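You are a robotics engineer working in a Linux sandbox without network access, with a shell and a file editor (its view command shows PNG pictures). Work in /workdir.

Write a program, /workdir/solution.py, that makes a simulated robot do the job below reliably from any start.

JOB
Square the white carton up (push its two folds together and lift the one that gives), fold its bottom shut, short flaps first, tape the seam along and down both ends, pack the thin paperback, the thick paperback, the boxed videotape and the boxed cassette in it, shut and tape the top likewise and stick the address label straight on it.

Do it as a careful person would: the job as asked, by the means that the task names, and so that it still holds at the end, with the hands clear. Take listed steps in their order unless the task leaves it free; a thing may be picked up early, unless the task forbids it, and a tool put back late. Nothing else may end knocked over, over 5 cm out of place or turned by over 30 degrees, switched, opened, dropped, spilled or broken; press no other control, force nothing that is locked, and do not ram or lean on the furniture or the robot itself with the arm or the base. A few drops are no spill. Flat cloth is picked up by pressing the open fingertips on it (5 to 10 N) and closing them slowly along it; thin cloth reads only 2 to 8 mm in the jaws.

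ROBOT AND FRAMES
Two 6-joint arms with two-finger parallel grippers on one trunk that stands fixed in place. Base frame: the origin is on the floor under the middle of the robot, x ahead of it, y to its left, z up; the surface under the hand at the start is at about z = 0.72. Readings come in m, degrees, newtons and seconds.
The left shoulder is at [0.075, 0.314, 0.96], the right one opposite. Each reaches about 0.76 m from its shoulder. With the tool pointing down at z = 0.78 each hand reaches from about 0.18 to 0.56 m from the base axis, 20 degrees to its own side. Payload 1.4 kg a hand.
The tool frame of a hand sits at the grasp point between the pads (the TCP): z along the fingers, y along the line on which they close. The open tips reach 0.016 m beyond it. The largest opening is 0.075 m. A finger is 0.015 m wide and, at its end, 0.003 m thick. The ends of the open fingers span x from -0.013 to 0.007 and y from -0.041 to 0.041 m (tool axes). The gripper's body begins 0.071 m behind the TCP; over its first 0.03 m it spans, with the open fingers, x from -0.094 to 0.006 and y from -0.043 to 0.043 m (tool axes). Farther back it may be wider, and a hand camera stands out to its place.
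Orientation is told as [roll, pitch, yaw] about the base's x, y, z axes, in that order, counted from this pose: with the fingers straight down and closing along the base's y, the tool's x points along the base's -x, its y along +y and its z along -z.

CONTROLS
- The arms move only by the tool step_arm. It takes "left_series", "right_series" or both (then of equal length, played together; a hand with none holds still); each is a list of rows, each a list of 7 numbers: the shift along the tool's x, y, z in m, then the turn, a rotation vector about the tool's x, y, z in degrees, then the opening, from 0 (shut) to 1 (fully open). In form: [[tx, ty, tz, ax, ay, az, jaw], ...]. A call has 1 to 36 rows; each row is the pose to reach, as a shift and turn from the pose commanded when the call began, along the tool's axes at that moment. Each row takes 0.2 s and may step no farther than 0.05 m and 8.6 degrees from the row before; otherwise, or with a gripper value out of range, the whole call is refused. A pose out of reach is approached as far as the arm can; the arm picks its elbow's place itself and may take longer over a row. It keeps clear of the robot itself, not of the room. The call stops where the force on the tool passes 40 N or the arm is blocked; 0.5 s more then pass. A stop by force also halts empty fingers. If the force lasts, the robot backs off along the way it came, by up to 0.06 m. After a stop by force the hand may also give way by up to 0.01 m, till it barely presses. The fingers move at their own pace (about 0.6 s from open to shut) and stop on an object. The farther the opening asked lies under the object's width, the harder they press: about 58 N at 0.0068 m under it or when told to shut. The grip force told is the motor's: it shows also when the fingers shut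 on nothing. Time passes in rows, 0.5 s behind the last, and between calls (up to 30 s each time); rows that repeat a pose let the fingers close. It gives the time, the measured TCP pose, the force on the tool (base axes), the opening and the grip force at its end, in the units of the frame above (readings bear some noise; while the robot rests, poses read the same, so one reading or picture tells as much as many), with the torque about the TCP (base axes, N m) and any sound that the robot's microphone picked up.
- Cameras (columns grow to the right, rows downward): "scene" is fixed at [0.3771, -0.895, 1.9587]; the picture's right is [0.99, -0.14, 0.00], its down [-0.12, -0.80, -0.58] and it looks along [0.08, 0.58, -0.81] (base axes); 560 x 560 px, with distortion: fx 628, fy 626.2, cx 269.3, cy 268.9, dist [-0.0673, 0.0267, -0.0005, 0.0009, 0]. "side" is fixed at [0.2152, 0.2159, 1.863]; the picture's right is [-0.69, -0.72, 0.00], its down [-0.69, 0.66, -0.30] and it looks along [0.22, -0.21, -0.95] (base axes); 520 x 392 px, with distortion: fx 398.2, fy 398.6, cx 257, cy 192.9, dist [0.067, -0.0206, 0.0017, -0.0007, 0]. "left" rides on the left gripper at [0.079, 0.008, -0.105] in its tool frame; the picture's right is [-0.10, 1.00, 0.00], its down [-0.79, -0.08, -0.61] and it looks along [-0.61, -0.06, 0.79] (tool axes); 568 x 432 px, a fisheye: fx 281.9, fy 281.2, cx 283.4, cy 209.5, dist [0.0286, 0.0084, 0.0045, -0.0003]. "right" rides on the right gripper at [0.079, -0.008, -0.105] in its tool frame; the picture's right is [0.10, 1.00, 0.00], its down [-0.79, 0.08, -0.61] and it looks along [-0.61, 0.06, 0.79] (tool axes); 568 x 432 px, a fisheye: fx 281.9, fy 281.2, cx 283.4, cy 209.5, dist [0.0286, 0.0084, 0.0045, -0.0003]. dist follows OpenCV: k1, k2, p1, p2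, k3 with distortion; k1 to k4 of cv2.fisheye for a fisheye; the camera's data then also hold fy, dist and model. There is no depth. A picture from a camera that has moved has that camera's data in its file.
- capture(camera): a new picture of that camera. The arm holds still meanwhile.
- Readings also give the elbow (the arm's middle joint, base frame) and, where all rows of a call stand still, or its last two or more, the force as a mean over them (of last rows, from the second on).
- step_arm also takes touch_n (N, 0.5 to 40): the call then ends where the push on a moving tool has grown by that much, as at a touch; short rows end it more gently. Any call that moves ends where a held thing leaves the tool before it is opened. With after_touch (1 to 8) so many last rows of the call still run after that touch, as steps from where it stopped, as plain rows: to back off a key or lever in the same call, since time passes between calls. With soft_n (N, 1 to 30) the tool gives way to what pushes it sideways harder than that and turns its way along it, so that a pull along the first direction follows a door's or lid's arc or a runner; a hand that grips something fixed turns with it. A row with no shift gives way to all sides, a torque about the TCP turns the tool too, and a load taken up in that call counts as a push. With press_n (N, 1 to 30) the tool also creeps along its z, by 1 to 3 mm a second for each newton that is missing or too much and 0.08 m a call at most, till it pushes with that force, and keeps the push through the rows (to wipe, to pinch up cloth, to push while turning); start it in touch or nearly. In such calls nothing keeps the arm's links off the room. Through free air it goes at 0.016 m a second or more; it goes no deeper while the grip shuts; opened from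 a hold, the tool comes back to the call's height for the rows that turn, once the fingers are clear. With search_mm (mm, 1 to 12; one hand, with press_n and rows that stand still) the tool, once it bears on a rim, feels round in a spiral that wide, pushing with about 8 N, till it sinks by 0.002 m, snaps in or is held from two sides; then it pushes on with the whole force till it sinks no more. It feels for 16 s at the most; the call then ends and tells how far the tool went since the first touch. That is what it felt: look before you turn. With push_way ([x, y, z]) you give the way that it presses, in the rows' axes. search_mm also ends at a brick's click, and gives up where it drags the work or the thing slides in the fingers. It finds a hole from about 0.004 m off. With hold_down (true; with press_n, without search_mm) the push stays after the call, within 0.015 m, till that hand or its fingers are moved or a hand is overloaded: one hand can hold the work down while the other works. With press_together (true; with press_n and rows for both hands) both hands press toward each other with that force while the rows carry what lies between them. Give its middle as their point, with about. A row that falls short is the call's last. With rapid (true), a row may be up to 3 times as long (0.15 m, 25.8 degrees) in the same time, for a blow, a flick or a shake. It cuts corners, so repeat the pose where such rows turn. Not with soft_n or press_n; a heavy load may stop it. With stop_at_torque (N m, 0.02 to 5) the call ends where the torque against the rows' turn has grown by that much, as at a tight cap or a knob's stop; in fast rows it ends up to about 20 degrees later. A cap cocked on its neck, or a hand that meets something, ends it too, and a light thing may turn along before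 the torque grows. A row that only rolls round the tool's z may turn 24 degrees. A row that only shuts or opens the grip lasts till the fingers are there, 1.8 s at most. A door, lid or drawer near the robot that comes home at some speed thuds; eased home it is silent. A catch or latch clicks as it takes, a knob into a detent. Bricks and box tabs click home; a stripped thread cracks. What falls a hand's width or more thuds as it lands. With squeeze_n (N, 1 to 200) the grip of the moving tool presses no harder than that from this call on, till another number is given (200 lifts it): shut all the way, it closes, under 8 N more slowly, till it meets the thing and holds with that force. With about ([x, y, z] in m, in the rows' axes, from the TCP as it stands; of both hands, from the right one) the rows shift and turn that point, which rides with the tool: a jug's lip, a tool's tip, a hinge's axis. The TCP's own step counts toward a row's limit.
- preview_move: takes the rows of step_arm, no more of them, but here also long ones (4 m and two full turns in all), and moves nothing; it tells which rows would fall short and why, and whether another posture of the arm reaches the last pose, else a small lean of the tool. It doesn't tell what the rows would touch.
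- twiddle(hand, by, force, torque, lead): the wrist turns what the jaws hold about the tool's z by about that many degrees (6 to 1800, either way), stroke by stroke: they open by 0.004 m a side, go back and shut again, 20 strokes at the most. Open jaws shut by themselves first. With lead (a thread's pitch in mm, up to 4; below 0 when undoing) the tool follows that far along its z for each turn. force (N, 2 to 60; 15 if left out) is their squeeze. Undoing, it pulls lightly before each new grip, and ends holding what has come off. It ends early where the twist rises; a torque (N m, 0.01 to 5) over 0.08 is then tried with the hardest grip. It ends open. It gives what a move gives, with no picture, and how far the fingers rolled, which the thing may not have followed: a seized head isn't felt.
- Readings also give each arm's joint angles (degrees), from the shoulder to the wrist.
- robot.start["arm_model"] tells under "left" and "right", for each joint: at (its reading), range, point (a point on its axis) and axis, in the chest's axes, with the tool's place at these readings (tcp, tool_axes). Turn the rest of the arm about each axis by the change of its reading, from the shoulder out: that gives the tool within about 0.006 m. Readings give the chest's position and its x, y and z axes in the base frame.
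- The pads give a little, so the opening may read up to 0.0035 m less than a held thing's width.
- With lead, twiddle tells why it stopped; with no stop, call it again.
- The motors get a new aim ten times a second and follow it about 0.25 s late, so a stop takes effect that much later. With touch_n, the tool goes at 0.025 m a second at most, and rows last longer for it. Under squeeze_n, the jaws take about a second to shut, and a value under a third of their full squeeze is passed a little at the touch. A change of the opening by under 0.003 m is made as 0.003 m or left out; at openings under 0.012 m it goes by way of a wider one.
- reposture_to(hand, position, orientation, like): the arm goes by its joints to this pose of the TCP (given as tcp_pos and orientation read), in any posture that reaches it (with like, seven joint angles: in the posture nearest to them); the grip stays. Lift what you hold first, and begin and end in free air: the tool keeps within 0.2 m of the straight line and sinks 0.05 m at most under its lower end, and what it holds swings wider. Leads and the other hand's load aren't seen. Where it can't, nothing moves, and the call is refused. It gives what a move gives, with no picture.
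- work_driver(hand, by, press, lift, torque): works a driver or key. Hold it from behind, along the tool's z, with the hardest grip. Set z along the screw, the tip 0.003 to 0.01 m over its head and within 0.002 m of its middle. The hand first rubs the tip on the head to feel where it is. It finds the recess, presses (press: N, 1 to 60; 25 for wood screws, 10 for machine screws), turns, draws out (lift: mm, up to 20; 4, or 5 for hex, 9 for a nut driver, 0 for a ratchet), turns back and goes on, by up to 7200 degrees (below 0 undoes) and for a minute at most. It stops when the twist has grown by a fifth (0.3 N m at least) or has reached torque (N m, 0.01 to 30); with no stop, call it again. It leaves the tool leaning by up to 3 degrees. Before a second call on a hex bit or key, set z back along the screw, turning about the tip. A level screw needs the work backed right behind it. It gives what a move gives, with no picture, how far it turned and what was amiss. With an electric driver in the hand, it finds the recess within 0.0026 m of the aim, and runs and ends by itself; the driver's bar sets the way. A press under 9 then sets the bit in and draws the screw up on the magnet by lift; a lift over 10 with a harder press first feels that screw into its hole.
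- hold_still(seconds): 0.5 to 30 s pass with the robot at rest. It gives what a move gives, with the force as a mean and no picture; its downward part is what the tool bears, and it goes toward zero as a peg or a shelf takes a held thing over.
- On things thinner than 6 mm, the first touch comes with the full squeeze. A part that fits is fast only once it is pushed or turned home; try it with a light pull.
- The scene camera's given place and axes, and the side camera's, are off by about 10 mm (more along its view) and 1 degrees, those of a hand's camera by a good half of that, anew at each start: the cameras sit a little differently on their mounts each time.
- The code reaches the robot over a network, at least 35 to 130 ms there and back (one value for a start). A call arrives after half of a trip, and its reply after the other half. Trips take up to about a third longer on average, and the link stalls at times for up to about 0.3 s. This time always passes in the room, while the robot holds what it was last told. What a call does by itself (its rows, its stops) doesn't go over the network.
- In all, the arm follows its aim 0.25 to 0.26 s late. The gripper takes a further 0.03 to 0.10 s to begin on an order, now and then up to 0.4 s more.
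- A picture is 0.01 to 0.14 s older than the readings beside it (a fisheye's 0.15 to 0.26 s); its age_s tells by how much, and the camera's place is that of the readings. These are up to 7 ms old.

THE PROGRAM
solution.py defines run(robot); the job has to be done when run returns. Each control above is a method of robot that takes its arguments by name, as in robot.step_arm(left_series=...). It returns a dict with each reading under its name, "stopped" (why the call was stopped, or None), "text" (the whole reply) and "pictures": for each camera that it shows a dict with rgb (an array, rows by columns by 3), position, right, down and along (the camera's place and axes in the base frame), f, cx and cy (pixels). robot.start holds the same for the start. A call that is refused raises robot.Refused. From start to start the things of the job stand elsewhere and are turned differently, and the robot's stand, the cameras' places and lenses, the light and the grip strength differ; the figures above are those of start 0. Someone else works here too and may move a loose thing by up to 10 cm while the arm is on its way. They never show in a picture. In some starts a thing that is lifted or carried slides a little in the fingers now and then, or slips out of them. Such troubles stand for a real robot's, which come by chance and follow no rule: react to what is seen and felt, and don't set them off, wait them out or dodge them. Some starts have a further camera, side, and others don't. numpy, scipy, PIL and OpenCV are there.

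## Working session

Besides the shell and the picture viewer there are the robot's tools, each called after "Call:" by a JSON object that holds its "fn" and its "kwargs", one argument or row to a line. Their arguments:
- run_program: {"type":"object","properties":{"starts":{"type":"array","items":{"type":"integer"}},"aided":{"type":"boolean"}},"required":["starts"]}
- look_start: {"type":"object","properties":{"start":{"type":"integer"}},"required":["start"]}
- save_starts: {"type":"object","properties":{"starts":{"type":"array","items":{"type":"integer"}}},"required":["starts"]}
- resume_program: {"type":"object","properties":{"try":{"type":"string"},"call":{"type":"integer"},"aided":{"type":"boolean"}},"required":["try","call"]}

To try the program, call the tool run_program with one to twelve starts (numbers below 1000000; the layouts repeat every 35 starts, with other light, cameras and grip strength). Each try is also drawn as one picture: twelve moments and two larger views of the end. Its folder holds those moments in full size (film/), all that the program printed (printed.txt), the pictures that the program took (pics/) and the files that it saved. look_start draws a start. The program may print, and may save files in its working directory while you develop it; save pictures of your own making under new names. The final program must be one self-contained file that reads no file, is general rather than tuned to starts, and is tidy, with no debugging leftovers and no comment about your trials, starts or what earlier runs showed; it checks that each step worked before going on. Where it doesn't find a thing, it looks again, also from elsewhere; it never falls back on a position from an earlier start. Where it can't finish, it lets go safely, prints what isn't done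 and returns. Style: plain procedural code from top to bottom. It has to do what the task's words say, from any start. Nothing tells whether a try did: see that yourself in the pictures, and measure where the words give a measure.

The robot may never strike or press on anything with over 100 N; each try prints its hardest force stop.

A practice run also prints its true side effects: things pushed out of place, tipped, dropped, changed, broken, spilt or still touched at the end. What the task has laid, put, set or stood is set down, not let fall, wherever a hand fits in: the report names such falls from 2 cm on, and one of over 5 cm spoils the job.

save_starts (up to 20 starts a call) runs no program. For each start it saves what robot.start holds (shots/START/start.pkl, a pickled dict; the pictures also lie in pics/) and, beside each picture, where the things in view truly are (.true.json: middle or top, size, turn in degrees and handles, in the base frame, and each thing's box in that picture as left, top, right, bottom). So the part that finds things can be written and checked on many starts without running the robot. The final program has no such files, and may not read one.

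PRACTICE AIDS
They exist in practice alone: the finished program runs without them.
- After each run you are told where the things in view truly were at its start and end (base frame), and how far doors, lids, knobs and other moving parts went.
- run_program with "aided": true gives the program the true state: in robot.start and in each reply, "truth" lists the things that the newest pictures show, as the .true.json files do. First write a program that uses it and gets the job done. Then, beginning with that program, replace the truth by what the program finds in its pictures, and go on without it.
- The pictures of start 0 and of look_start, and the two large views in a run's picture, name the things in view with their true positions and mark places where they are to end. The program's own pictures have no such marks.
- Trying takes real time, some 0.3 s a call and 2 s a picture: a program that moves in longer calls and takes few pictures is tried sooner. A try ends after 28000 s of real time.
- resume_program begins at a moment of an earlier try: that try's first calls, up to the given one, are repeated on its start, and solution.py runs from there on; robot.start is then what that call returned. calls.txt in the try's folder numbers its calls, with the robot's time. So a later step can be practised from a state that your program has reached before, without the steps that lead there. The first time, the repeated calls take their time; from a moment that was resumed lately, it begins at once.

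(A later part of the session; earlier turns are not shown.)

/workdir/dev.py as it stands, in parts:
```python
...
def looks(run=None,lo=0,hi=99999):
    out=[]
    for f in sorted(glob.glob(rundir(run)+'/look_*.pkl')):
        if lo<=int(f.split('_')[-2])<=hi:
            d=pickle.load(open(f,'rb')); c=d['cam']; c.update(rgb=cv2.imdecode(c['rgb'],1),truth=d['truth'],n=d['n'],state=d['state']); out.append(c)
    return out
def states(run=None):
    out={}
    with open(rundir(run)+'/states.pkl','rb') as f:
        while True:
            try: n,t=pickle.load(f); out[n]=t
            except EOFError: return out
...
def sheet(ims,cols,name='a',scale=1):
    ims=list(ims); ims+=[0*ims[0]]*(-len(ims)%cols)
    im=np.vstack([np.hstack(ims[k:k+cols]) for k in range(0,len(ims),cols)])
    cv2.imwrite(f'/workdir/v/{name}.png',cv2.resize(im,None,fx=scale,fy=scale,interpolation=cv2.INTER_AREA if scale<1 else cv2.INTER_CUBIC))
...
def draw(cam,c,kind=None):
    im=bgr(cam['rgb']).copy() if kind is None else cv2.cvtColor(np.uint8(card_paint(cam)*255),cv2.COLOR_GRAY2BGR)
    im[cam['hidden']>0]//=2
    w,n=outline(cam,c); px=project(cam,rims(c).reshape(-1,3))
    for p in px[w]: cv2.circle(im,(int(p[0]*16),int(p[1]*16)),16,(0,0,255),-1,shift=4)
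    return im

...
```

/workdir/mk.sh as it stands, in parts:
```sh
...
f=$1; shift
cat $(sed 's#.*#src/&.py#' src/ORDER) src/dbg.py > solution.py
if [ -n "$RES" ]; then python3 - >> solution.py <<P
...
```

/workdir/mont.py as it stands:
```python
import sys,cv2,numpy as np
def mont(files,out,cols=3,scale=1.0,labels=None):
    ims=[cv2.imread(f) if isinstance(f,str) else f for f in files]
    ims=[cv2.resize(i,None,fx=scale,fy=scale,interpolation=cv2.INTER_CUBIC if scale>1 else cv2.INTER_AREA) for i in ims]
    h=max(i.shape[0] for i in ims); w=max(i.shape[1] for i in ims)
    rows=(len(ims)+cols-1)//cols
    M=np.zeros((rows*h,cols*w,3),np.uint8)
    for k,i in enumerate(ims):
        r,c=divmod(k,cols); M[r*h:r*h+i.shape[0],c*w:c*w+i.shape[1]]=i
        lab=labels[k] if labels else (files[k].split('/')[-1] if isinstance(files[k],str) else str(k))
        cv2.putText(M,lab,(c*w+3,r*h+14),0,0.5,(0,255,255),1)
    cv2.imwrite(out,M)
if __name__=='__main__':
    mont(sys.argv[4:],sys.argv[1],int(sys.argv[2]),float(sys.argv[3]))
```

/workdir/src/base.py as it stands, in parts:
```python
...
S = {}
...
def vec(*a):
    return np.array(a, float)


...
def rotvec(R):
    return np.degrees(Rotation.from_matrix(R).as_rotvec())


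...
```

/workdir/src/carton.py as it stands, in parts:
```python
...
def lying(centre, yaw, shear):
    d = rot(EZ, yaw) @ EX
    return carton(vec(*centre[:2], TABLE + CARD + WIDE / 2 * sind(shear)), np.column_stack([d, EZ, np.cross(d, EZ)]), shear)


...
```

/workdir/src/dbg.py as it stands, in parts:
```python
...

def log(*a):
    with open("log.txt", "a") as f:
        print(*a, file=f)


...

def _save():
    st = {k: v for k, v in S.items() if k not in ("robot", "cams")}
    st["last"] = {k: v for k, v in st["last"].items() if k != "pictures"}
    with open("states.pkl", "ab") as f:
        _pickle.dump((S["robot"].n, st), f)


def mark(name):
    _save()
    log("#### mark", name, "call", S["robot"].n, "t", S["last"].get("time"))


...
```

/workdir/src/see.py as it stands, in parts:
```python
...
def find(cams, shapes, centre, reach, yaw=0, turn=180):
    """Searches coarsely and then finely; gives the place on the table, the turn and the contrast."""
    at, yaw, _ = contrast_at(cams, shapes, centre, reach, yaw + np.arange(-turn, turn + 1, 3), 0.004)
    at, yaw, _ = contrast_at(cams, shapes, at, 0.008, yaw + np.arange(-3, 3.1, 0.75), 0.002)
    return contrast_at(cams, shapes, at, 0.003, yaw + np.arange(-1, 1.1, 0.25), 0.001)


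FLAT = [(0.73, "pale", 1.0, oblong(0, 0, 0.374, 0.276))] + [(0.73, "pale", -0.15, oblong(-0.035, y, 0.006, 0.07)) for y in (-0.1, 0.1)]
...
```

Call:
{"fn": "run_program", "kwargs": {
  "starts": [9,0,27,34],
  "aided": true
}}

```text
start 9: the program ran to its end; ended at 147 s after 84 calls; force stops 2, the hardest at 52 N; side effects: none; picture: runs/062_start9/film.png
truly, at the start (base frame, m): white carton middle [0.495, 0.045, 0.722], turned -90.0 degrees; thin paperback middle [0.639, 0.417, 0.782], turned -132.0 degrees; white carton inside top [0.437, 0.045, 0.798], turned -90.0 degrees; thick paperback middle [0.601, 0.375, 0.783], turned -132.0 degrees; boxed videotape middle [0.561, 0.331, 0.78], turned -132.0 degrees; boxed cassette middle [0.525, 0.292, 0.763], turned -132.0 degrees; address label middle [0.445, -0.448, 0.803], turned -90.0 degrees; white carton back bottom flap middle [0.393, -0.105, 0.731], turned to 0.0 degrees (shut 90.0, open 0.0); white carton front bottom flap middle [0.393, 0.045, 0.722], turned to 0.0 degrees (shut 90.0, open 0.0); white carton left bottom flap middle [0.397, 0.08, 0.728], turned to 0.0 degrees (shut 90.0, open 0.0); white carton back wall middle [0.494, -0.105, 0.731], turned to 178.0 degrees (shut 90.0, open 0.0); white carton left wall middle [0.495, 0.08, 0.728], turned to 2.0 degrees (shut 90.0, open 0.0); white carton back top flap middle [0.596, -0.105, 0.731], turned to 0.0 degrees (shut 90.0, open 0.0); white carton front top flap middle [0.596, 0.045, 0.722], turned to 0.0 degrees (shut 90.0, open 0.0); white carton left top flap middle [0.592, 0.08, 0.728], turned to 0.0 degrees (shut 90.0, open 0.0); blue tape gun middle [0.508, -0.306, 0.757], turned 2.0 degrees
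truly, at the end (base frame, m): white carton middle [0.467, -0.02, 0.722], turned -91.0 degrees; thin paperback middle [0.639, 0.417, 0.782], turned -132.0 degrees; white carton inside top [0.41, -0.019, 0.799], turned -91.0 degrees; thick paperback middle [0.601, 0.375, 0.783], turned -132.0 degrees; boxed videotape middle [0.561, 0.331, 0.78], turned -132.0 degrees; boxed cassette middle [0.525, 0.292, 0.763], turned -132.0 degrees; address label middle [0.45, -0.485, 0.803], turned -91.0 degrees; white carton back wall middle [0.465, -0.17, 0.731], turned to 178.0 degrees (shut 90.0, open 0.0); blue tape gun middle [0.516, -0.344, 0.757], turned 1.0 degrees; white carton back bottom flap middle [0.363, -0.168, 0.731], turned to 0.4 degrees (shut 90.0, open 0.0); white carton left wall middle [0.468, 0.015, 0.728], turned to 2.0 degrees (shut 90.0, open 0.0); white carton left bottom flap middle [0.37, 0.017, 0.728], turned to 0.3 degrees (shut 90.0, open 0.0); white carton back top flap middle [0.566, -0.172, 0.731], turned to 0.4 degrees (shut 90.0, open 0.0); white carton front bottom flap middle [0.366, -0.018, 0.722], turned to 0.1 degrees (shut 90.0, open 0.0); white carton left top flap middle [0.565, 0.013, 0.728], turned to 0.5 degrees (shut 90.0, open 0.0); white carton front top flap middle [0.569, -0.022, 0.722], turned to -0.2 degrees (shut 90.0, open 0.0)
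truly, parts that move: white carton back bottom flap turns from 90 (shut) to 0 (open) degrees: 0 at the start, 0 to 0.4 on the way, 0.4 at the end; white carton front bottom flap turns from 90 (shut) to 0 (open) degrees: 0 at the start, 0 to 0.1 on the way, 0.1 at the end; white carton left bottom flap turns from 90 (shut) to 0 (open) degrees: 0 at the start, 0 to 0.3 on the way, 0.3 at the end; white carton back wall turns from 90 (shut) to 0 (open) degrees: 178 at the start, 177.7 to 178 on the way, 178 at the end; white carton left wall turns from 90 (shut) to 0 (open) degrees: 2 at the start, 2 to 2.3 on the way, 2 at the end; white carton back top flap turns from 90 (shut) to 0 (open) degrees: 0 at the start, 0 to 0.4 on the way, 0.4 at the end; white carton front top flap turns from 90 (shut) to 0 (open) degrees: 0 at the start, -0.2 to 0.1 on the way, -0.2 at the end; white carton left top flap turns from 90 (shut) to 0 (open) degrees: 0 at the start, 0 to 0.5 on the way, 0.5 at the end

start 0: the program ran to its end; ended at 149 s after 84 calls; force stops 2, the hardest at 47 N; side effects: none; picture: runs/062_start0/film.png
truly, at the start (base frame, m): white carton middle [0.461, 0.038, 0.722], turned -67.0 degrees; thin paperback middle [0.429, 0.401, 0.782], turned -59.0 degrees; white carton inside top [0.409, 0.016, 0.798], turned -67.0 degrees; thick paperback middle [0.457, 0.353, 0.783], turned -59.0 degrees; boxed videotape middle [0.488, 0.302, 0.78], turned -59.0 degrees; boxed cassette middle [0.515, 0.257, 0.763], turned -59.0 degrees; address label middle [0.405, -0.487, 0.803], turned -84.0 degrees; white carton front bottom flap middle [0.368, -0.002, 0.722], turned to 0.0 degrees (shut 90.0, open 0.0); white carton left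 bottom flap middle [0.358, 0.032, 0.728], turned to 0.0 degrees (shut 90.0, open 0.0); white carton back bottom flap middle [0.428, -0.14, 0.731], turned to 0.0 degrees (shut 90.0, open 0.0); white carton right bottom flap middle [0.445, -0.17, 0.724], turned to -0.0 degrees (shut 90.0, open 0.0); white carton left wall middle [0.447, 0.071, 0.728], turned to 2.0 degrees (shut 90.0, open 0.0); white carton back wall middle [0.521, -0.099, 0.731], turned to 178.0 degrees (shut 90.0, open 0.0); white carton right wall middle [0.535, -0.132, 0.724], turned to 2.0 degrees (shut 90.0, open 0.0); blue tape gun middle [0.454, -0.339, 0.757], turned 8.0 degrees; order rack middle [0.472, 0.329, 0.735], turned -59.0 degrees
truly, at the end (base frame, m): white carton middle [0.405, 0.063, 0.726], turned -66.0 degrees; thin paperback middle [0.429, 0.401, 0.782], turned -24.0 degrees; white carton inside top [0.353, 0.037, 0.802], turned -66.0 degrees; thick paperback middle [0.457, 0.353, 0.783], turned -24.0 degrees; boxed videotape middle [0.488, 0.302, 0.78], turned -24.0 degrees; boxed cassette middle [0.515, 0.257, 0.763], turned -24.0 degrees; address label middle [0.405, -0.487, 0.803], turned -84.0 degrees; blue tape gun middle [0.454, -0.339, 0.757], turned 8.0 degrees; white carton left wall middle [0.391, 0.094, 0.733], turned to 2.0 degrees (shut 90.0, open 0.0); white carton left top flap middle [0.48, 0.134, 0.734], turned to -0.1 degrees (shut 90.0, open 0.0); white carton front top flap middle [0.497, 0.104, 0.726], turned to 0.6 degrees (shut 90.0, open 0.0); white carton left bottom flap middle [0.301, 0.055, 0.734], turned to -0.9 degrees (shut 90.0, open 0.0); white carton front bottom flap middle [0.312, 0.022, 0.726], turned to 0.9 degrees (shut 90.0, open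 0.0); white carton back wall middle [0.465, -0.075, 0.73], turned to 178.0 degrees (shut 90.0, open 0.0); white carton right wall middle [0.48, -0.107, 0.722], turned to 2.0 degrees (shut 90.0, open 0.0); white carton back top flap middle [0.558, -0.034, 0.73], turned to 0.4 degrees (shut 90.0, open 0.0)
truly, parts that move: white carton front bottom flap turns from 90 (shut) to 0 (open) degrees: 0 at the start, 0 to 0.9 on the way, 0.9 at the end; white carton left bottom flap turns from 90 (shut) to 0 (open) degrees: 0 at the start, -0.9 to 0 on the way, -0.9 at the end; white carton back bottom flap turns from 90 (shut) to 0 (open) degrees: 0 at the start, -0.1 to 0 on the way, -0.1 at the end; white carton right bottom flap turns from 90 (shut) to 0 (open) degrees: -0 at the start, -0 to 0.5 on the way, 0.5 at the end; white carton left wall turns from 90 (shut) to 0 (open) degrees: 2 at the start, 2 to 2.2 on the way, 2 at the end; white carton back wall turns from 90 (shut) to 0 (open) degrees: 178 at the start, 177.8 to 178 on the way, 178 at the end; white carton right wall turns from 90 (shut) to 0 (open) degrees: 2 at the start, 2 to 2.2 on the way, 2 at the end; white carton left top flap turns from 90 (shut) to 0 (open) degrees: 0 at the start, -0.1 to 0 on the way, -0.1 at the end

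start 27: the program ran to its end; ended at 150 s after 85 calls; force stops 0; side effects: none; picture: runs/062_start27/film.png
truly, at the start (base frame, m): thin paperback middle [0.417, 0.274, 0.782], turned 88.0 degrees; white carton inside top [0.389, 0.062, 0.798], turned -84.0 degrees; thick paperback middle [0.418, 0.33, 0.783], turned 88.0 degrees; boxed videotape middle [0.42, 0.39, 0.78], turned 88.0 degrees; boxed cassette middle [0.422, 0.443, 0.763], turned 88.0 degrees; address label middle [0.485, -0.428, 0.803], turned -80.0 degrees; white carton back bottom flap middle [0.36, -0.091, 0.731], turned to 0.0 degrees (shut 90.0, open 0.0); white carton front bottom flap middle [0.345, 0.058, 0.722], turned to 0.0 degrees (shut 90.0, open 0.0); white carton left bottom flap middle [0.346, 0.093, 0.728], turned to 0.0 degrees (shut 90.0, open 0.0); white carton back wall middle [0.461, -0.081, 0.731], turned to 178.0 degrees (shut 90.0, open 0.0); white carton left wall middle [0.443, 0.103, 0.728], turned to 2.0 degrees (shut 90.0, open 0.0); order rack middle [0.419, 0.358, 0.735], turned 88.0 degrees; white carton back top flap middle [0.562, -0.072, 0.731], turned to 0.0 degrees (shut 90.0, open 0.0); white carton front top flap middle [0.547, 0.078, 0.722], turned to 0.0 degrees (shut 90.0, open 0.0); white carton left top flap middle [0.54, 0.112, 0.728], turned to 0.0 degrees (shut 90.0, open 0.0); blue tape gun middle [0.523, -0.277, 0.757], turned 12.0 degrees
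truly, at the end (base frame, m): white carton middle [0.418, -0.113, 0.722], turned -83.0 degrees; thin paperback middle [0.417, 0.274, 0.782], turned 88.0 degrees; thick paperback middle [0.418, 0.33, 0.783], turned 88.0 degrees; boxed videotape middle [0.42, 0.39, 0.78], turned 88.0 degrees; boxed cassette middle [0.422, 0.443, 0.763], turned 88.0 degrees; address label middle [0.485, -0.428, 0.803], turned -80.0 degrees; white carton right wall middle [0.43, -0.221, 0.799], turned to 92.1 degrees (shut 90.0, open 0.0); white carton back wall middle [0.417, -0.107, 0.875], turned to 87.9 degrees (shut 90.0, open 0.0); white carton left wall middle [0.404, 0.001, 0.799], turned to 92.1 degrees (shut 90.0, open 0.0); white carton right bottom flap middle [0.333, -0.232, 0.799], turned to 0.0 degrees (shut 90.0, open 0.0); white carton back bottom flap middle [0.316, -0.119, 0.875], turned to 0.0 degrees (shut 90.0, open 0.0); white carton left top flap middle [0.501, 0.013, 0.799], turned to -0.4 degrees (shut 90.0, open 0.0); white carton right top flap middle [0.527, -0.209, 0.798], turned to 1.6 degrees (shut 90.0, open 0.0); white carton left bottom flap middle [0.308, -0.01, 0.799], turned to 0.0 degrees (shut 90.0, open 0.0); white carton back top flap middle [0.518, -0.096, 0.875], turned to 0.1 degrees (shut 90.0, open 0.0); blue tape gun middle [0.524, -0.281, 0.757], turned 10.0 degrees
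truly, parts that move: white carton back bottom flap turns from 90 (shut) to 0 (open) degrees: 0 at the start, 0 to 0 on the way, 0 at the end; white carton front bottom flap turns from 90 (shut) to 0 (open) degrees: 0 at the start, 0 to 0.1 on the way, 0.1 at the end; white carton left bottom flap turns from 90 (shut) to 0 (open) degrees: 0 at the start, 0 to 0 on the way, 0 at the end; white carton back wall turns from 90 (shut) to 0 (open) degrees: 178 at the start, 45 to 178 on the way, 87.9 at the end; white carton left wall turns from 90 (shut) to 0 (open) degrees: 2 at the start, 2 to 135 on the way, 92.1 at the end; white carton back top flap turns from 90 (shut) to 0 (open) degrees: 0 at the start, 0 to 0.1 on the way, 0.1 at the end; white carton front top flap turns from 90 (shut) to 0 (open) degrees: 0 at the start, 0 to 1.2 on the way, 0.7 at the end; white carton left top flap turns from 90 (shut) to 0 (open) degrees: 0 at the start, -0.4 to 0 on the way, -0.4 at the end

start 34: the program crashed; ended at 90 s after 51 calls; force stops 0; side effects: none; picture: runs/062_start34/film.png
truly, at the start (base frame, m): white carton middle [0.422, 0.023, 0.722], turned -3.0 degrees; thin paperback middle [0.488, 0.315, 0.782], turned -170.0 degrees; white carton inside top [0.419, -0.034, 0.798], turned -3.0 degrees; thick paperback middle [0.433, 0.304, 0.783], turned -170.0 degrees; boxed videotape middle [0.375, 0.294, 0.78], turned -170.0 degrees; boxed cassette middle [0.323, 0.284, 0.763], turned -170.0 degrees; address label middle [0.402, -0.511, 0.803], turned -87.0 degrees; order rack middle [0.406, 0.299, 0.735], turned -170.0 degrees; white carton left top flap middle [0.391, 0.122, 0.728], turned to 0.0 degrees (shut 90.0, open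 0.0); white carton left bottom flap middle [0.382, -0.072, 0.728], turned to 0.0 degrees (shut 90.0, open 0.0); white carton front top flap middle [0.426, 0.125, 0.722], turned to 0.0 degrees (shut 90.0, open 0.0); white carton left wall middle [0.387, 0.025, 0.728], turned to 2.0 degrees (shut 90.0, open 0.0); white carton front bottom flap middle [0.417, -0.078, 0.722], turned to 0.0 degrees (shut 90.0, open 0.0); white carton back top flap middle [0.576, 0.118, 0.731], turned to 0.0 degrees (shut 90.0, open 0.0); white carton back bottom flap middle [0.567, -0.085, 0.731], turned to 0.0 degrees (shut 90.0, open 0.0); white carton back wall middle [0.571, 0.017, 0.731], turned to 178.0 degrees (shut 90.0, open 0.0)
truly, at the end (base frame, m): white carton middle [0.359, -0.04, 0.722], turned -10.0 degrees; thin paperback middle [0.488, 0.315, 0.782], turned -170.0 degrees; white carton inside top [0.349, -0.097, 0.798], turned -10.0 degrees; thick paperback middle [0.433, 0.304, 0.783], turned -170.0 degrees; boxed videotape middle [0.375, 0.294, 0.78], turned -170.0 degrees; boxed cassette middle [0.323, 0.284, 0.763], turned -170.0 degrees; address label middle [0.402, -0.511, 0.803], turned -87.0 degrees; white carton left wall middle [0.324, -0.034, 0.728], turned to 2.0 degrees (shut 90.0, open 0.0); white carton left top flap middle [0.342, 0.062, 0.728], turned to 0.0 degrees (shut 90.0, open 0.0); white carton front top flap middle [0.377, 0.059, 0.722], turned to 0.0 degrees (shut 90.0, open 0.0); white carton left bottom flap middle [0.307, -0.13, 0.728], turned to 0.0 degrees (shut 90.0, open 0.0); white carton front bottom flap middle [0.341, -0.14, 0.722], turned to 0.1 degrees (shut 90.0, open 0.0); white carton back wall middle [0.506, -0.067, 0.731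], turned to 178.0 degrees (shut 90.0, open 0.0); white carton back top flap middle [0.524, 0.033, 0.731], turned to 0.0 degrees (shut 90.0, open 0.0); white carton back bottom flap middle [0.489, -0.167, 0.731], turned to 0.0 degrees (shut 90.0, open 0.0); white carton right bottom flap middle [0.524, -0.169, 0.724], turned to 0.0 degrees (shut 90.0, open 0.0)
truly, parts that move: white carton left top flap turns from 90 (shut) to 0 (open) degrees: 0 at the start, 0 to 0 on the way, 0 at the end; white carton left bottom flap turns from 90 (shut) to 0 (open) degrees: 0 at the start, 0 to 0 on the way, 0 at the end; white carton front top flap turns from 90 (shut) to 0 (open) degrees: 0 at the start, 0 to 0 on the way, 0 at the end; white carton left wall turns from 90 (shut) to 0 (open) degrees: 2 at the start, 2 to 2 on the way, 2 at the end; white carton front bottom flap turns from 90 (shut) to 0 (open) degrees: 0 at the start, 0 to 0.1 on the way, 0.1 at the end; white carton back top flap turns from 90 (shut) to 0 (open) degrees: 0 at the start, 0 to 0 on the way, 0 at the end; white carton back bottom flap turns from 90 (shut) to 0 (open) degrees: 0 at the start, 0 to 0 on the way, 0 at the end; white carton back wall turns from 90 (shut) to 0 (open) degrees: 178 at the start, 178 to 178 on the way, 178 at the end
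Traceback (most recent call last):
  File "solution.py", line 1162, in run
    square_up()
    ~~~~~~~~~^^
  File "solution.py", line 1037, in square_up
    slide_flat(to)
    ~~~~~~~~~~^^^^
  File "solution.py", line 976, in slide_flat
    put_carton(lying(*spot_of("flat carton", pictures(h), to[0], 0.12, to[1], 30), 2))
                      ~~~~~~~^^^^^^^^^^^^^^^^^^^^^^^^^^^^^^^^^^^^^^^^^^^^^^^^^^^^
  File "solution.py", line 872, in spot_of
    raise Trouble(f"the {name} is not found")
<run_path>.Trouble: the flat carton is not found
```

```bash
cd /workdir; cat > lg.sh <<'E'
#!/bin/bash
# usage: lg.sh [run-glob] ; env W width, X flaps to drop, G grep -v pattern
for d in $(ls -d runs/${1:-$(ls runs | tail -1 | cut -d_ -f1)}*); do echo "== $d"
cat $d/log.txt | grep -Ev "${G:-^$}" | sed -E "s/ ${X:-t}[bflr]=[-0-9.]+//g; s/ w[br]=[-0-9.]+//g; s/ tilt 90//; s/\. +/ /g; s/\.\]/]/g; s/  +/ /g; s/\b0\.([0-9])/.\1/g" | cut -c1-${W:-150}; done
E
X='[tb]' ./lg.sh
```

```text
== runs/062_start0
 find flat carton [ .483 -.034] -67.0 .236
 find board [ .453 -.416] 5.75 .157
 find gun [ .354 -.372] 7.75 .119
 find label [ .397 -.491] 5.5 .43
 find rack [.463 .326] -148.75 .35
#### mark found call 29 t 38.8
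 T start t=38.8: C[.461, .038, .722] yaw -67.0 tilt 0; wl=2
 room -.0056 [ .483 -.034 .72 ] -67.0
 slide left [ 0 0 -42.1923 25 ] (array([ .451 , -.0352, .72 ]), np.float64(-61.493417068999555))
 find flat carton [ .478 -.031] -66.5 .187
 find flat carton [ .468 -.0402] -66.99341706899955 .181
 room -.0006 [ .468 -.0402 .72 ] -66.99341706899955
 slide left [ 0 0 -42.8702 25 ] (array([ .4521, -.0402, .72 ]), np.float64(-62.04418606277898))
 find flat carton [ .466 -.0382] -67.24341706899955 .228
 find flat carton [ .4671 -.0412] -67.04418606277898 .185
 room -.0002 [ .4671 -.0412 .72 ] -67.04418606277898
 slide left [ 0 0 -42.898 25 ] (array([ .4533, -.0446, .72 ]), np.float64(-62.45947562617846))
 find flat carton [ .4681 -.0422] -66.79418606277898 .26
 find flat carton [ .4663 -.0436] -67.20947562617846 .194
 room .0017 [ .4663 -.0436 .72 ] -67.20947562617846
 find flat carton [ .4693 -.0466] -66.45947562617846 .129
#### mark hover call 69 t 118.0
[down] t=119.3 
 l p=[.3817 .1434 .7364] err=[-3 0 2] rerr=[ 0 0 -0] F=[.8 .7 2.9] w=.0 q=[ 16 34 127 1 80 42]
 r p=[ .5425 -.2389 .7378] err=[-5 2 5] rerr=[ 1 1 -0] F=[ .4 -.6 5.4] w=.0108 q=[ -0 70 54 51 64 -19]
 corner [ .5403 -.2257 .7261] [.3858 .137 .7221]
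 T bite t=122.1: C[.454, .018, .722] yaw -67.0 tilt 0; wl=2
 span .37140603818778345 [.3899 .1132 .7217] [ .5402 -.2264 .7257]
 T 40 t=125.7: C[.458, .006, .747] yaw -64.0 tilt 14; wl=2
 span .37424728928127166 [.386 .0957 .7203] [ .5535 -.2262 .812 ]
 !! call 74 step_arm stopped in row 4 (left hand): the force on the tool passed its limit at 47 N (the readings are from after the stop); the commande
 T 92 t=126.9: C[.466, -.01, .755] yaw -64.0 tilt 18; wl=2.1
 span .3672021322227942 [.397 .0738 .7196] [ .5578 -.2342 .8385]
 !! call 75 step_arm stopped in row 6 (left hand): the force on the tool passed its limit at 46 N (the readings are from after the stop); the commande
 ~~ call 77 ['heard: thud']
 T 140 t=134.2: C[.405, .063, .726] yaw -66.0 tilt 2; wl=2
 T free t=149.0: C[.405, .063, .726] yaw -66.0 tilt 2; wl=2
 fit [ .4649 -.1028 .7981] -66.76433573863925 70.02120311184316 .37037037037037035
 T after t=149.0: C[.405, .063, .726] yaw -66.0 tilt 2; wl=2
#### mark square call 84 t 149.0
== runs/062_start27
 find flat carton [ .444 -.004] -83.5 .254
 find board [ .53 -.346] 10.25 .116
 find gun [ .427 -.31 ] 12.0 .078
 find label [ .479 -.425] 10.25 .389
 find rack [.41 .361] -1.0 .457
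#### mark found call 29 t 39.1
 T start t=39.1: C[.446, .068, .722] yaw -84.0 tilt 0; wl=2
 room -.0144 [ .444 -.004 .72 ] -83.5
 slide left [ 0 0 -38.015 25 ] (array([ .4249, -.015 , .72 ]), np.float64(-86.61682459552935))
 find flat carton [ .449 -.005] -82.75 .173
 find flat carton [ .4449 -.01 ] -83.11682459552935 .192
 room -.0146 [ .4449 -.01 .72 ] -83.11682459552935
 slide left [ 0 0 -37.1405 25 ] (array([ .3921, -.0124, .72 ]), np.float64(-90.75353863105072))
 find flat carton [ .4459 -.01 ] -83.36682459552935 .17
 find flat carton [ .4081 -.0244] -87.75353863105072 .192
 room -.0053 [ .4081 -.0244 .72 ] -87.75353863105072
 slide left [ 0 0 -41.9441 25 ] (array([ .3848, -.0126, .72 ]), np.float64(-90.72345002719027))
 find flat carton [ .4101 -.0214] -86.00353863105072 .196
 find flat carton [ .4058 -.0226] -87.97345002719027 .174
 room -.0036 [ .4058 -.0226 .72 ] -87.97345002719027
 find flat carton [ .4038 -.0256] -87.47345002719027 .157
#### mark hover call 70 t 119.4
[down] t=120.8 
 l p=[.3932 .1818 .7377] err=[-2 0 3] rerr=[ 0 1 -1] F=[4.3 3.4 5.7] w=.0 q=[ 9 44 106 26 71 12]
 r p=[ .4085 -.2343 .7462] err=[-2 2 11] rerr=[ 2 1 -1] F=[-2.9 -4.6 22.6] w=.0115 q=[ 0 42 109 23 67 1]
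 corner [ .4091 -.2207 .7346] [.3924 .1742 .7235]
 T bite t=123.4: C[.404, .035, .722] yaw -85.0 tilt 0; wl=2
 span .35802402471715655 [.3841 .1476 .7245] [ .4024 -.2097 .7358]
 T 40 t=126.8: C[.414, -.001, .724] yaw -85.0 tilt 1; wl=41.6
 span .33686763296846706 [.3937 .1119 .7292] [ .4083 -.2103 .8264]
 T 92 t=129.0: C[.419, -.115, .729] yaw -84.0 tilt 4; wl=99
 span .24126055949617317 [ .3973 -.002 .7372] [ .4031 -.1958 .8809]
 T 140 t=135.4: C[.418, -.114, .722] yaw -84.0 tilt 0; wl=135
 T free t=149.9: C[.418, -.113, .722] yaw -83.0 tilt 0; wl=92.2
 fit [ .4091 -.1075 .7997] -82.6751826452033 92.28541901264346 .9136212624584718
 T after t=149.9: C[.418, -.113, .722] yaw -83.0 tilt 0; wl=92.1
#### mark square call 85 t 149.9
== runs/062_start34
 find flat carton [.486 .025] -2.25 .184
 find board [ .457 -.434] 3.75 .096
 find gun [ .359 -.388] 5.25 .132
 find label [ .397 -.507] 3.5 .381
 find rack [.39 .302] 101.0 .63
#### mark found call 29 t 40.8
 T start t=40.8: C[.422, .023, .722] yaw -3.0 tilt 0; wl=2
 room -.2598 [.486 .025 .72 ] -2.2500000000000004
 slide left [ 0 0 -12.2866 25 ] (array([ .4245, -.068 , .72 ]), np.float64(-55.92667024784479))
 find flat carton [.486 .026] -1.7500000000000004 .29
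 find flat carton [ .3335 -.162 ] -88.42667024784478 .035
 find flat carton [ .4765 -.109 ] -85.92667024784478 .044
 find flat carton [ .4765 -.108 ] -86.17667024784478 .042
 find flat carton [ .4705 -.211 ] -88.42667024784478 .017
 find flat carton [ .4665 -.211 ] -86.92667024784478 .012
 find flat carton [ .4665 -.21 ] -86.92667024784478 .012
 find flat carton [ .4695 -.211 ] -87.67667024784478 .013
== runs/062_start9
 find flat carton [ .496 -.022] -88.5 .222
 find board [ .517 -.371] .75 .123
 find gun [ .421 -.323] 3.75 .089
 find label [ .453 -.441] .25 .471
 find rack [.579 .364] 138.25 .284
#### mark found call 29 t 38.8
 T start t=38.8: C[.495, .045, .722] yaw -90.0 tilt 0; wl=2
 room -.0206 [ .496 -.022 .72 ] -88.5
 slide left [ 0 0 -36.88 25 ] (array([.4268, .0029, .72 ]), np.float64(-90.0))
 find flat carton [ .495 -.022] -89.25 .226
 find flat carton [ .4468 -.0061] -89.0 .205
 room -.0035 [ .4468 -.0061 .72 ] -89.0
 slide left [ 0 0 -38.167 25 ] (array([.4268, .0029, .72 ]), np.float64(-90.0))
 find flat carton [ .4458 -.0051] -89.25 .223
 find flat carton [ .4458 -.0081] -89.0 .211
 room -.0035 [ .4458 -.0081 .72 ] -89.0
 slide left [ 0 0 -38.1002 25 ] (array([.4272, .0026, .72 ]), np.float64(-90.38544518968251))
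 find flat carton [ .4438 -.0041] -89.5 .197
 find flat carton [ .4462 -.0084] -88.88544518968251 .203
 room -.0035 [ .4462 -.0084 .72 ] -88.88544518968251
 find flat carton [ .4502 -.0044] -86.13544518968251 .109
#### mark hover call 69 t 116.2
[down] t=117.6 
 l p=[.4306 .1999 .7366] err=[-1 -2 2] rerr=[-0 0 -1] F=[.1 .4 4.5] w=.0 q=[ 7 40 117 5 74 16]
 r p=[ .4548 -.2136 .7363] err=[-3 1 3] rerr=[ 1 1 -1] F=[-.3 -1.7 4.4] w=.0116 q=[ 4 45 104 15 69 7]
 corner [ .4572 -.2001 .7247] [.4343 .1926 .7226]
 T bite t=120.2: C[.443, .052, .722] yaw -89.0 tilt 0; wl=2
 span .3724069080618923 [.4314 .1696 .7231] [ .4587 -.2018 .7243]
 T 40 t=123.6: C[.438, .044, .748] yaw -87.0 tilt 14; wl=2.2
 span .37526493987129145 [.422 .1586 .7203] [ .4656 -.2023 .8136]
 !! call 74 step_arm stopped in row 3 (left hand): the force on the tool passed its limit at 52 N (the readings are from after the stop); the commande
 T 92 t=124.7: C[.437, .044, .752] yaw -88.0 tilt 16; wl=2.3
 span .36808294322381374 [.4226 .1531 .722 ] [ .4589 -.1978 .8269]
 !! call 75 step_arm stopped in row 6 (left hand): the force on the tool passed its limit at 45 N (the readings are from after the stop); the commande
 ~~ call 76 ['heard: thud']
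 T 140 t=131.9: C[.467, -.02, .722] yaw -91.0 tilt 0; wl=2
 T free t=146.7: C[.467, -.02, .722] yaw -91.0 tilt 0; wl=2
 fit [ .4496 -.0442 .7975] -89.24130990180889 67.84786583014993 .5811688311688312
 T after t=146.7: C[.467, -.02, .722] yaw -91.0 tilt 0; wl=2
#### mark square call 84 t 146.7
```

```bash
cd /workdir; cat > /tmp/t3.py <<'E'
exec(open('/workdir/dev.py').read())
for run,lo,hi in (('062_start9',33,38),('062_start34',33,38)):
    st=states(run)
    for n in range(lo,hi):
        m=st[n]['left']; t=st[n]['truth']['white carton']
        tips=[m['p']+m['R']@vec(0.001,s*0.04,0.016) for s in (-1,1)]
        print(n,'tips',(np.array(tips)*1000).round(0).tolist(),'err',((m['p']-m['aim'][0])*1000).round(),'rerr',rotvec(m['R']@m['aim'][1].T).round(),'F',m['force'],t['centre'],t['yaw'])
E
python3 /tmp/t3.py
```

```text
33 tips [[469.0, -53.0, 803.0], [518.0, 11.0, 802.0]] err [11. -8. 85.] rerr [-2. -2. -1.] F [-6.7  3.9  0.6] [0.495, 0.045, 0.722] -90.0
34 tips [[469.0, -50.0, 735.0], [517.0, 14.0, 734.0]] err [ 88. -35.  17.] rerr [-2. -4.  1.] F [-2.2 -1.1 16.6] [0.495, 0.045, 0.722] -90.0
35 tips [[414.0, -36.0, 735.0], [463.0, 27.0, 735.0]] err [ 11.  -7. -97.] rerr [-2. -3.  0.] F [ 5.6 -2.   8.6] [0.447, 0.061, 0.722] -90.0
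36 tips [[406.0, -26.0, 828.0], [455.0, 37.0, 829.0]] err [ 3.  2. -2.] rerr [ 0. -0.  1.] F [ 1.3 -0.1 -2.3] [0.445, 0.062, 0.722] -90.0
37 tips [[406.0, -26.0, 828.0], [455.0, 37.0, 829.0]] err [ 3.  2. -2.] rerr [ 0. -0.  1.] F [ 1.3 -0.1 -2.3] [0.445, 0.062, 0.722] -90.0
33 tips [[478.0, -13.0, 806.0], [496.0, 65.0, 805.0]] err [14. -6. 86.] rerr [-2. -3. -0.] F [-0.7 -0.2  2.3] [0.422, 0.023, 0.722] -3.0
34 tips [[470.0, -10.0, 733.0], [488.0, 68.0, 734.0]] err [67. 89. 14.] rerr [ 2. -2. 54.] F [-5.1  3.  18.1] [0.422, 0.023, 0.722] -3.0
35 tips [[394.0, -90.0, 735.0], [467.0, -55.0, 736.0]] err [  6.  -4. -96.] rerr [-2. -1.  1.] F [1.  3.5 8. ] [0.422, 0.023, 0.722] -3.0
36 tips [[386.0, -86.0, 827.0], [459.0, -53.0, 827.0]] err [-2. -2. -4.] rerr [0. 0. 1.] F [ 0.3  0.3 -3. ] [0.422, 0.023, 0.722] -3.0
37 tips [[386.0, -86.0, 827.0], [459.0, -53.0, 827.0]] err [-2. -2. -4.] rerr [0. 0. 1.] F [ 0.3  0.3 -3. ] [0.422, 0.023, 0.722] -3.0
```

```bash
cd /workdir; python3 - <<'E'
p='src/dbg.py'; s=open(p).read()
s=s.replace('''def _save():
''','''_saved = set()
def _save(force=False):
    if S["robot"].n in _saved and not force:
        return
    _saved.add(S["robot"].n)
''').replace('''def mark(name):
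    _save()''','''_play = play
def play(tracks, **options):
    _save()
    return _play(tracks, **options)


def mark(name):
    _save(True)''').replace('''def log(*a):
    with''','''def log(*a):
    a = [round(float(x), 4) if isinstance(x, (float, np.floating)) else x for x in a]
    with''')
open(p,'w').write(s)
E
rm -f v/a.png; cat > /tmp/t3.py <<'E'
exec(open('/workdir/dev.py').read())
C=looks('062_start9',64,69); S.update(C[-1]['state'])
c=lying((0.4462,-0.0084),-88.9,2)
ims=[cv2.resize(draw(cam,c),(500,380)) for cam in C]
print([c_['name'] for c_ in C])
sheet(ims,2)
for sub in ([0],[0,1],[2],[3],[0,1,2,3]):
    print(sub,find([C[i] for i in sub],FLAT,c['at'],0.12,-89,30))
E
python3 /tmp/t3.py
```

```text
['scene', 'side', 'left', 'right']
[0] (array([ 0.4472, -0.0084,  0.72  ]), -88.5, 0.10387315601110458)
[0, 1] (array([ 0.4452, -0.0064,  0.72  ]), -90.0, 0.14164325594902039)
[2] (array([ 0.4532, -0.0094,  0.72  ]), -89.5, 0.1429261639714241)
[3] (array([ 0.4482, -0.0044,  0.72  ]), -86.5, 0.06639839068520814)
[0, 1, 2, 3] (array([ 0.4502, -0.0044,  0.72  ]), -86.25, 0.1091143935918808)
```

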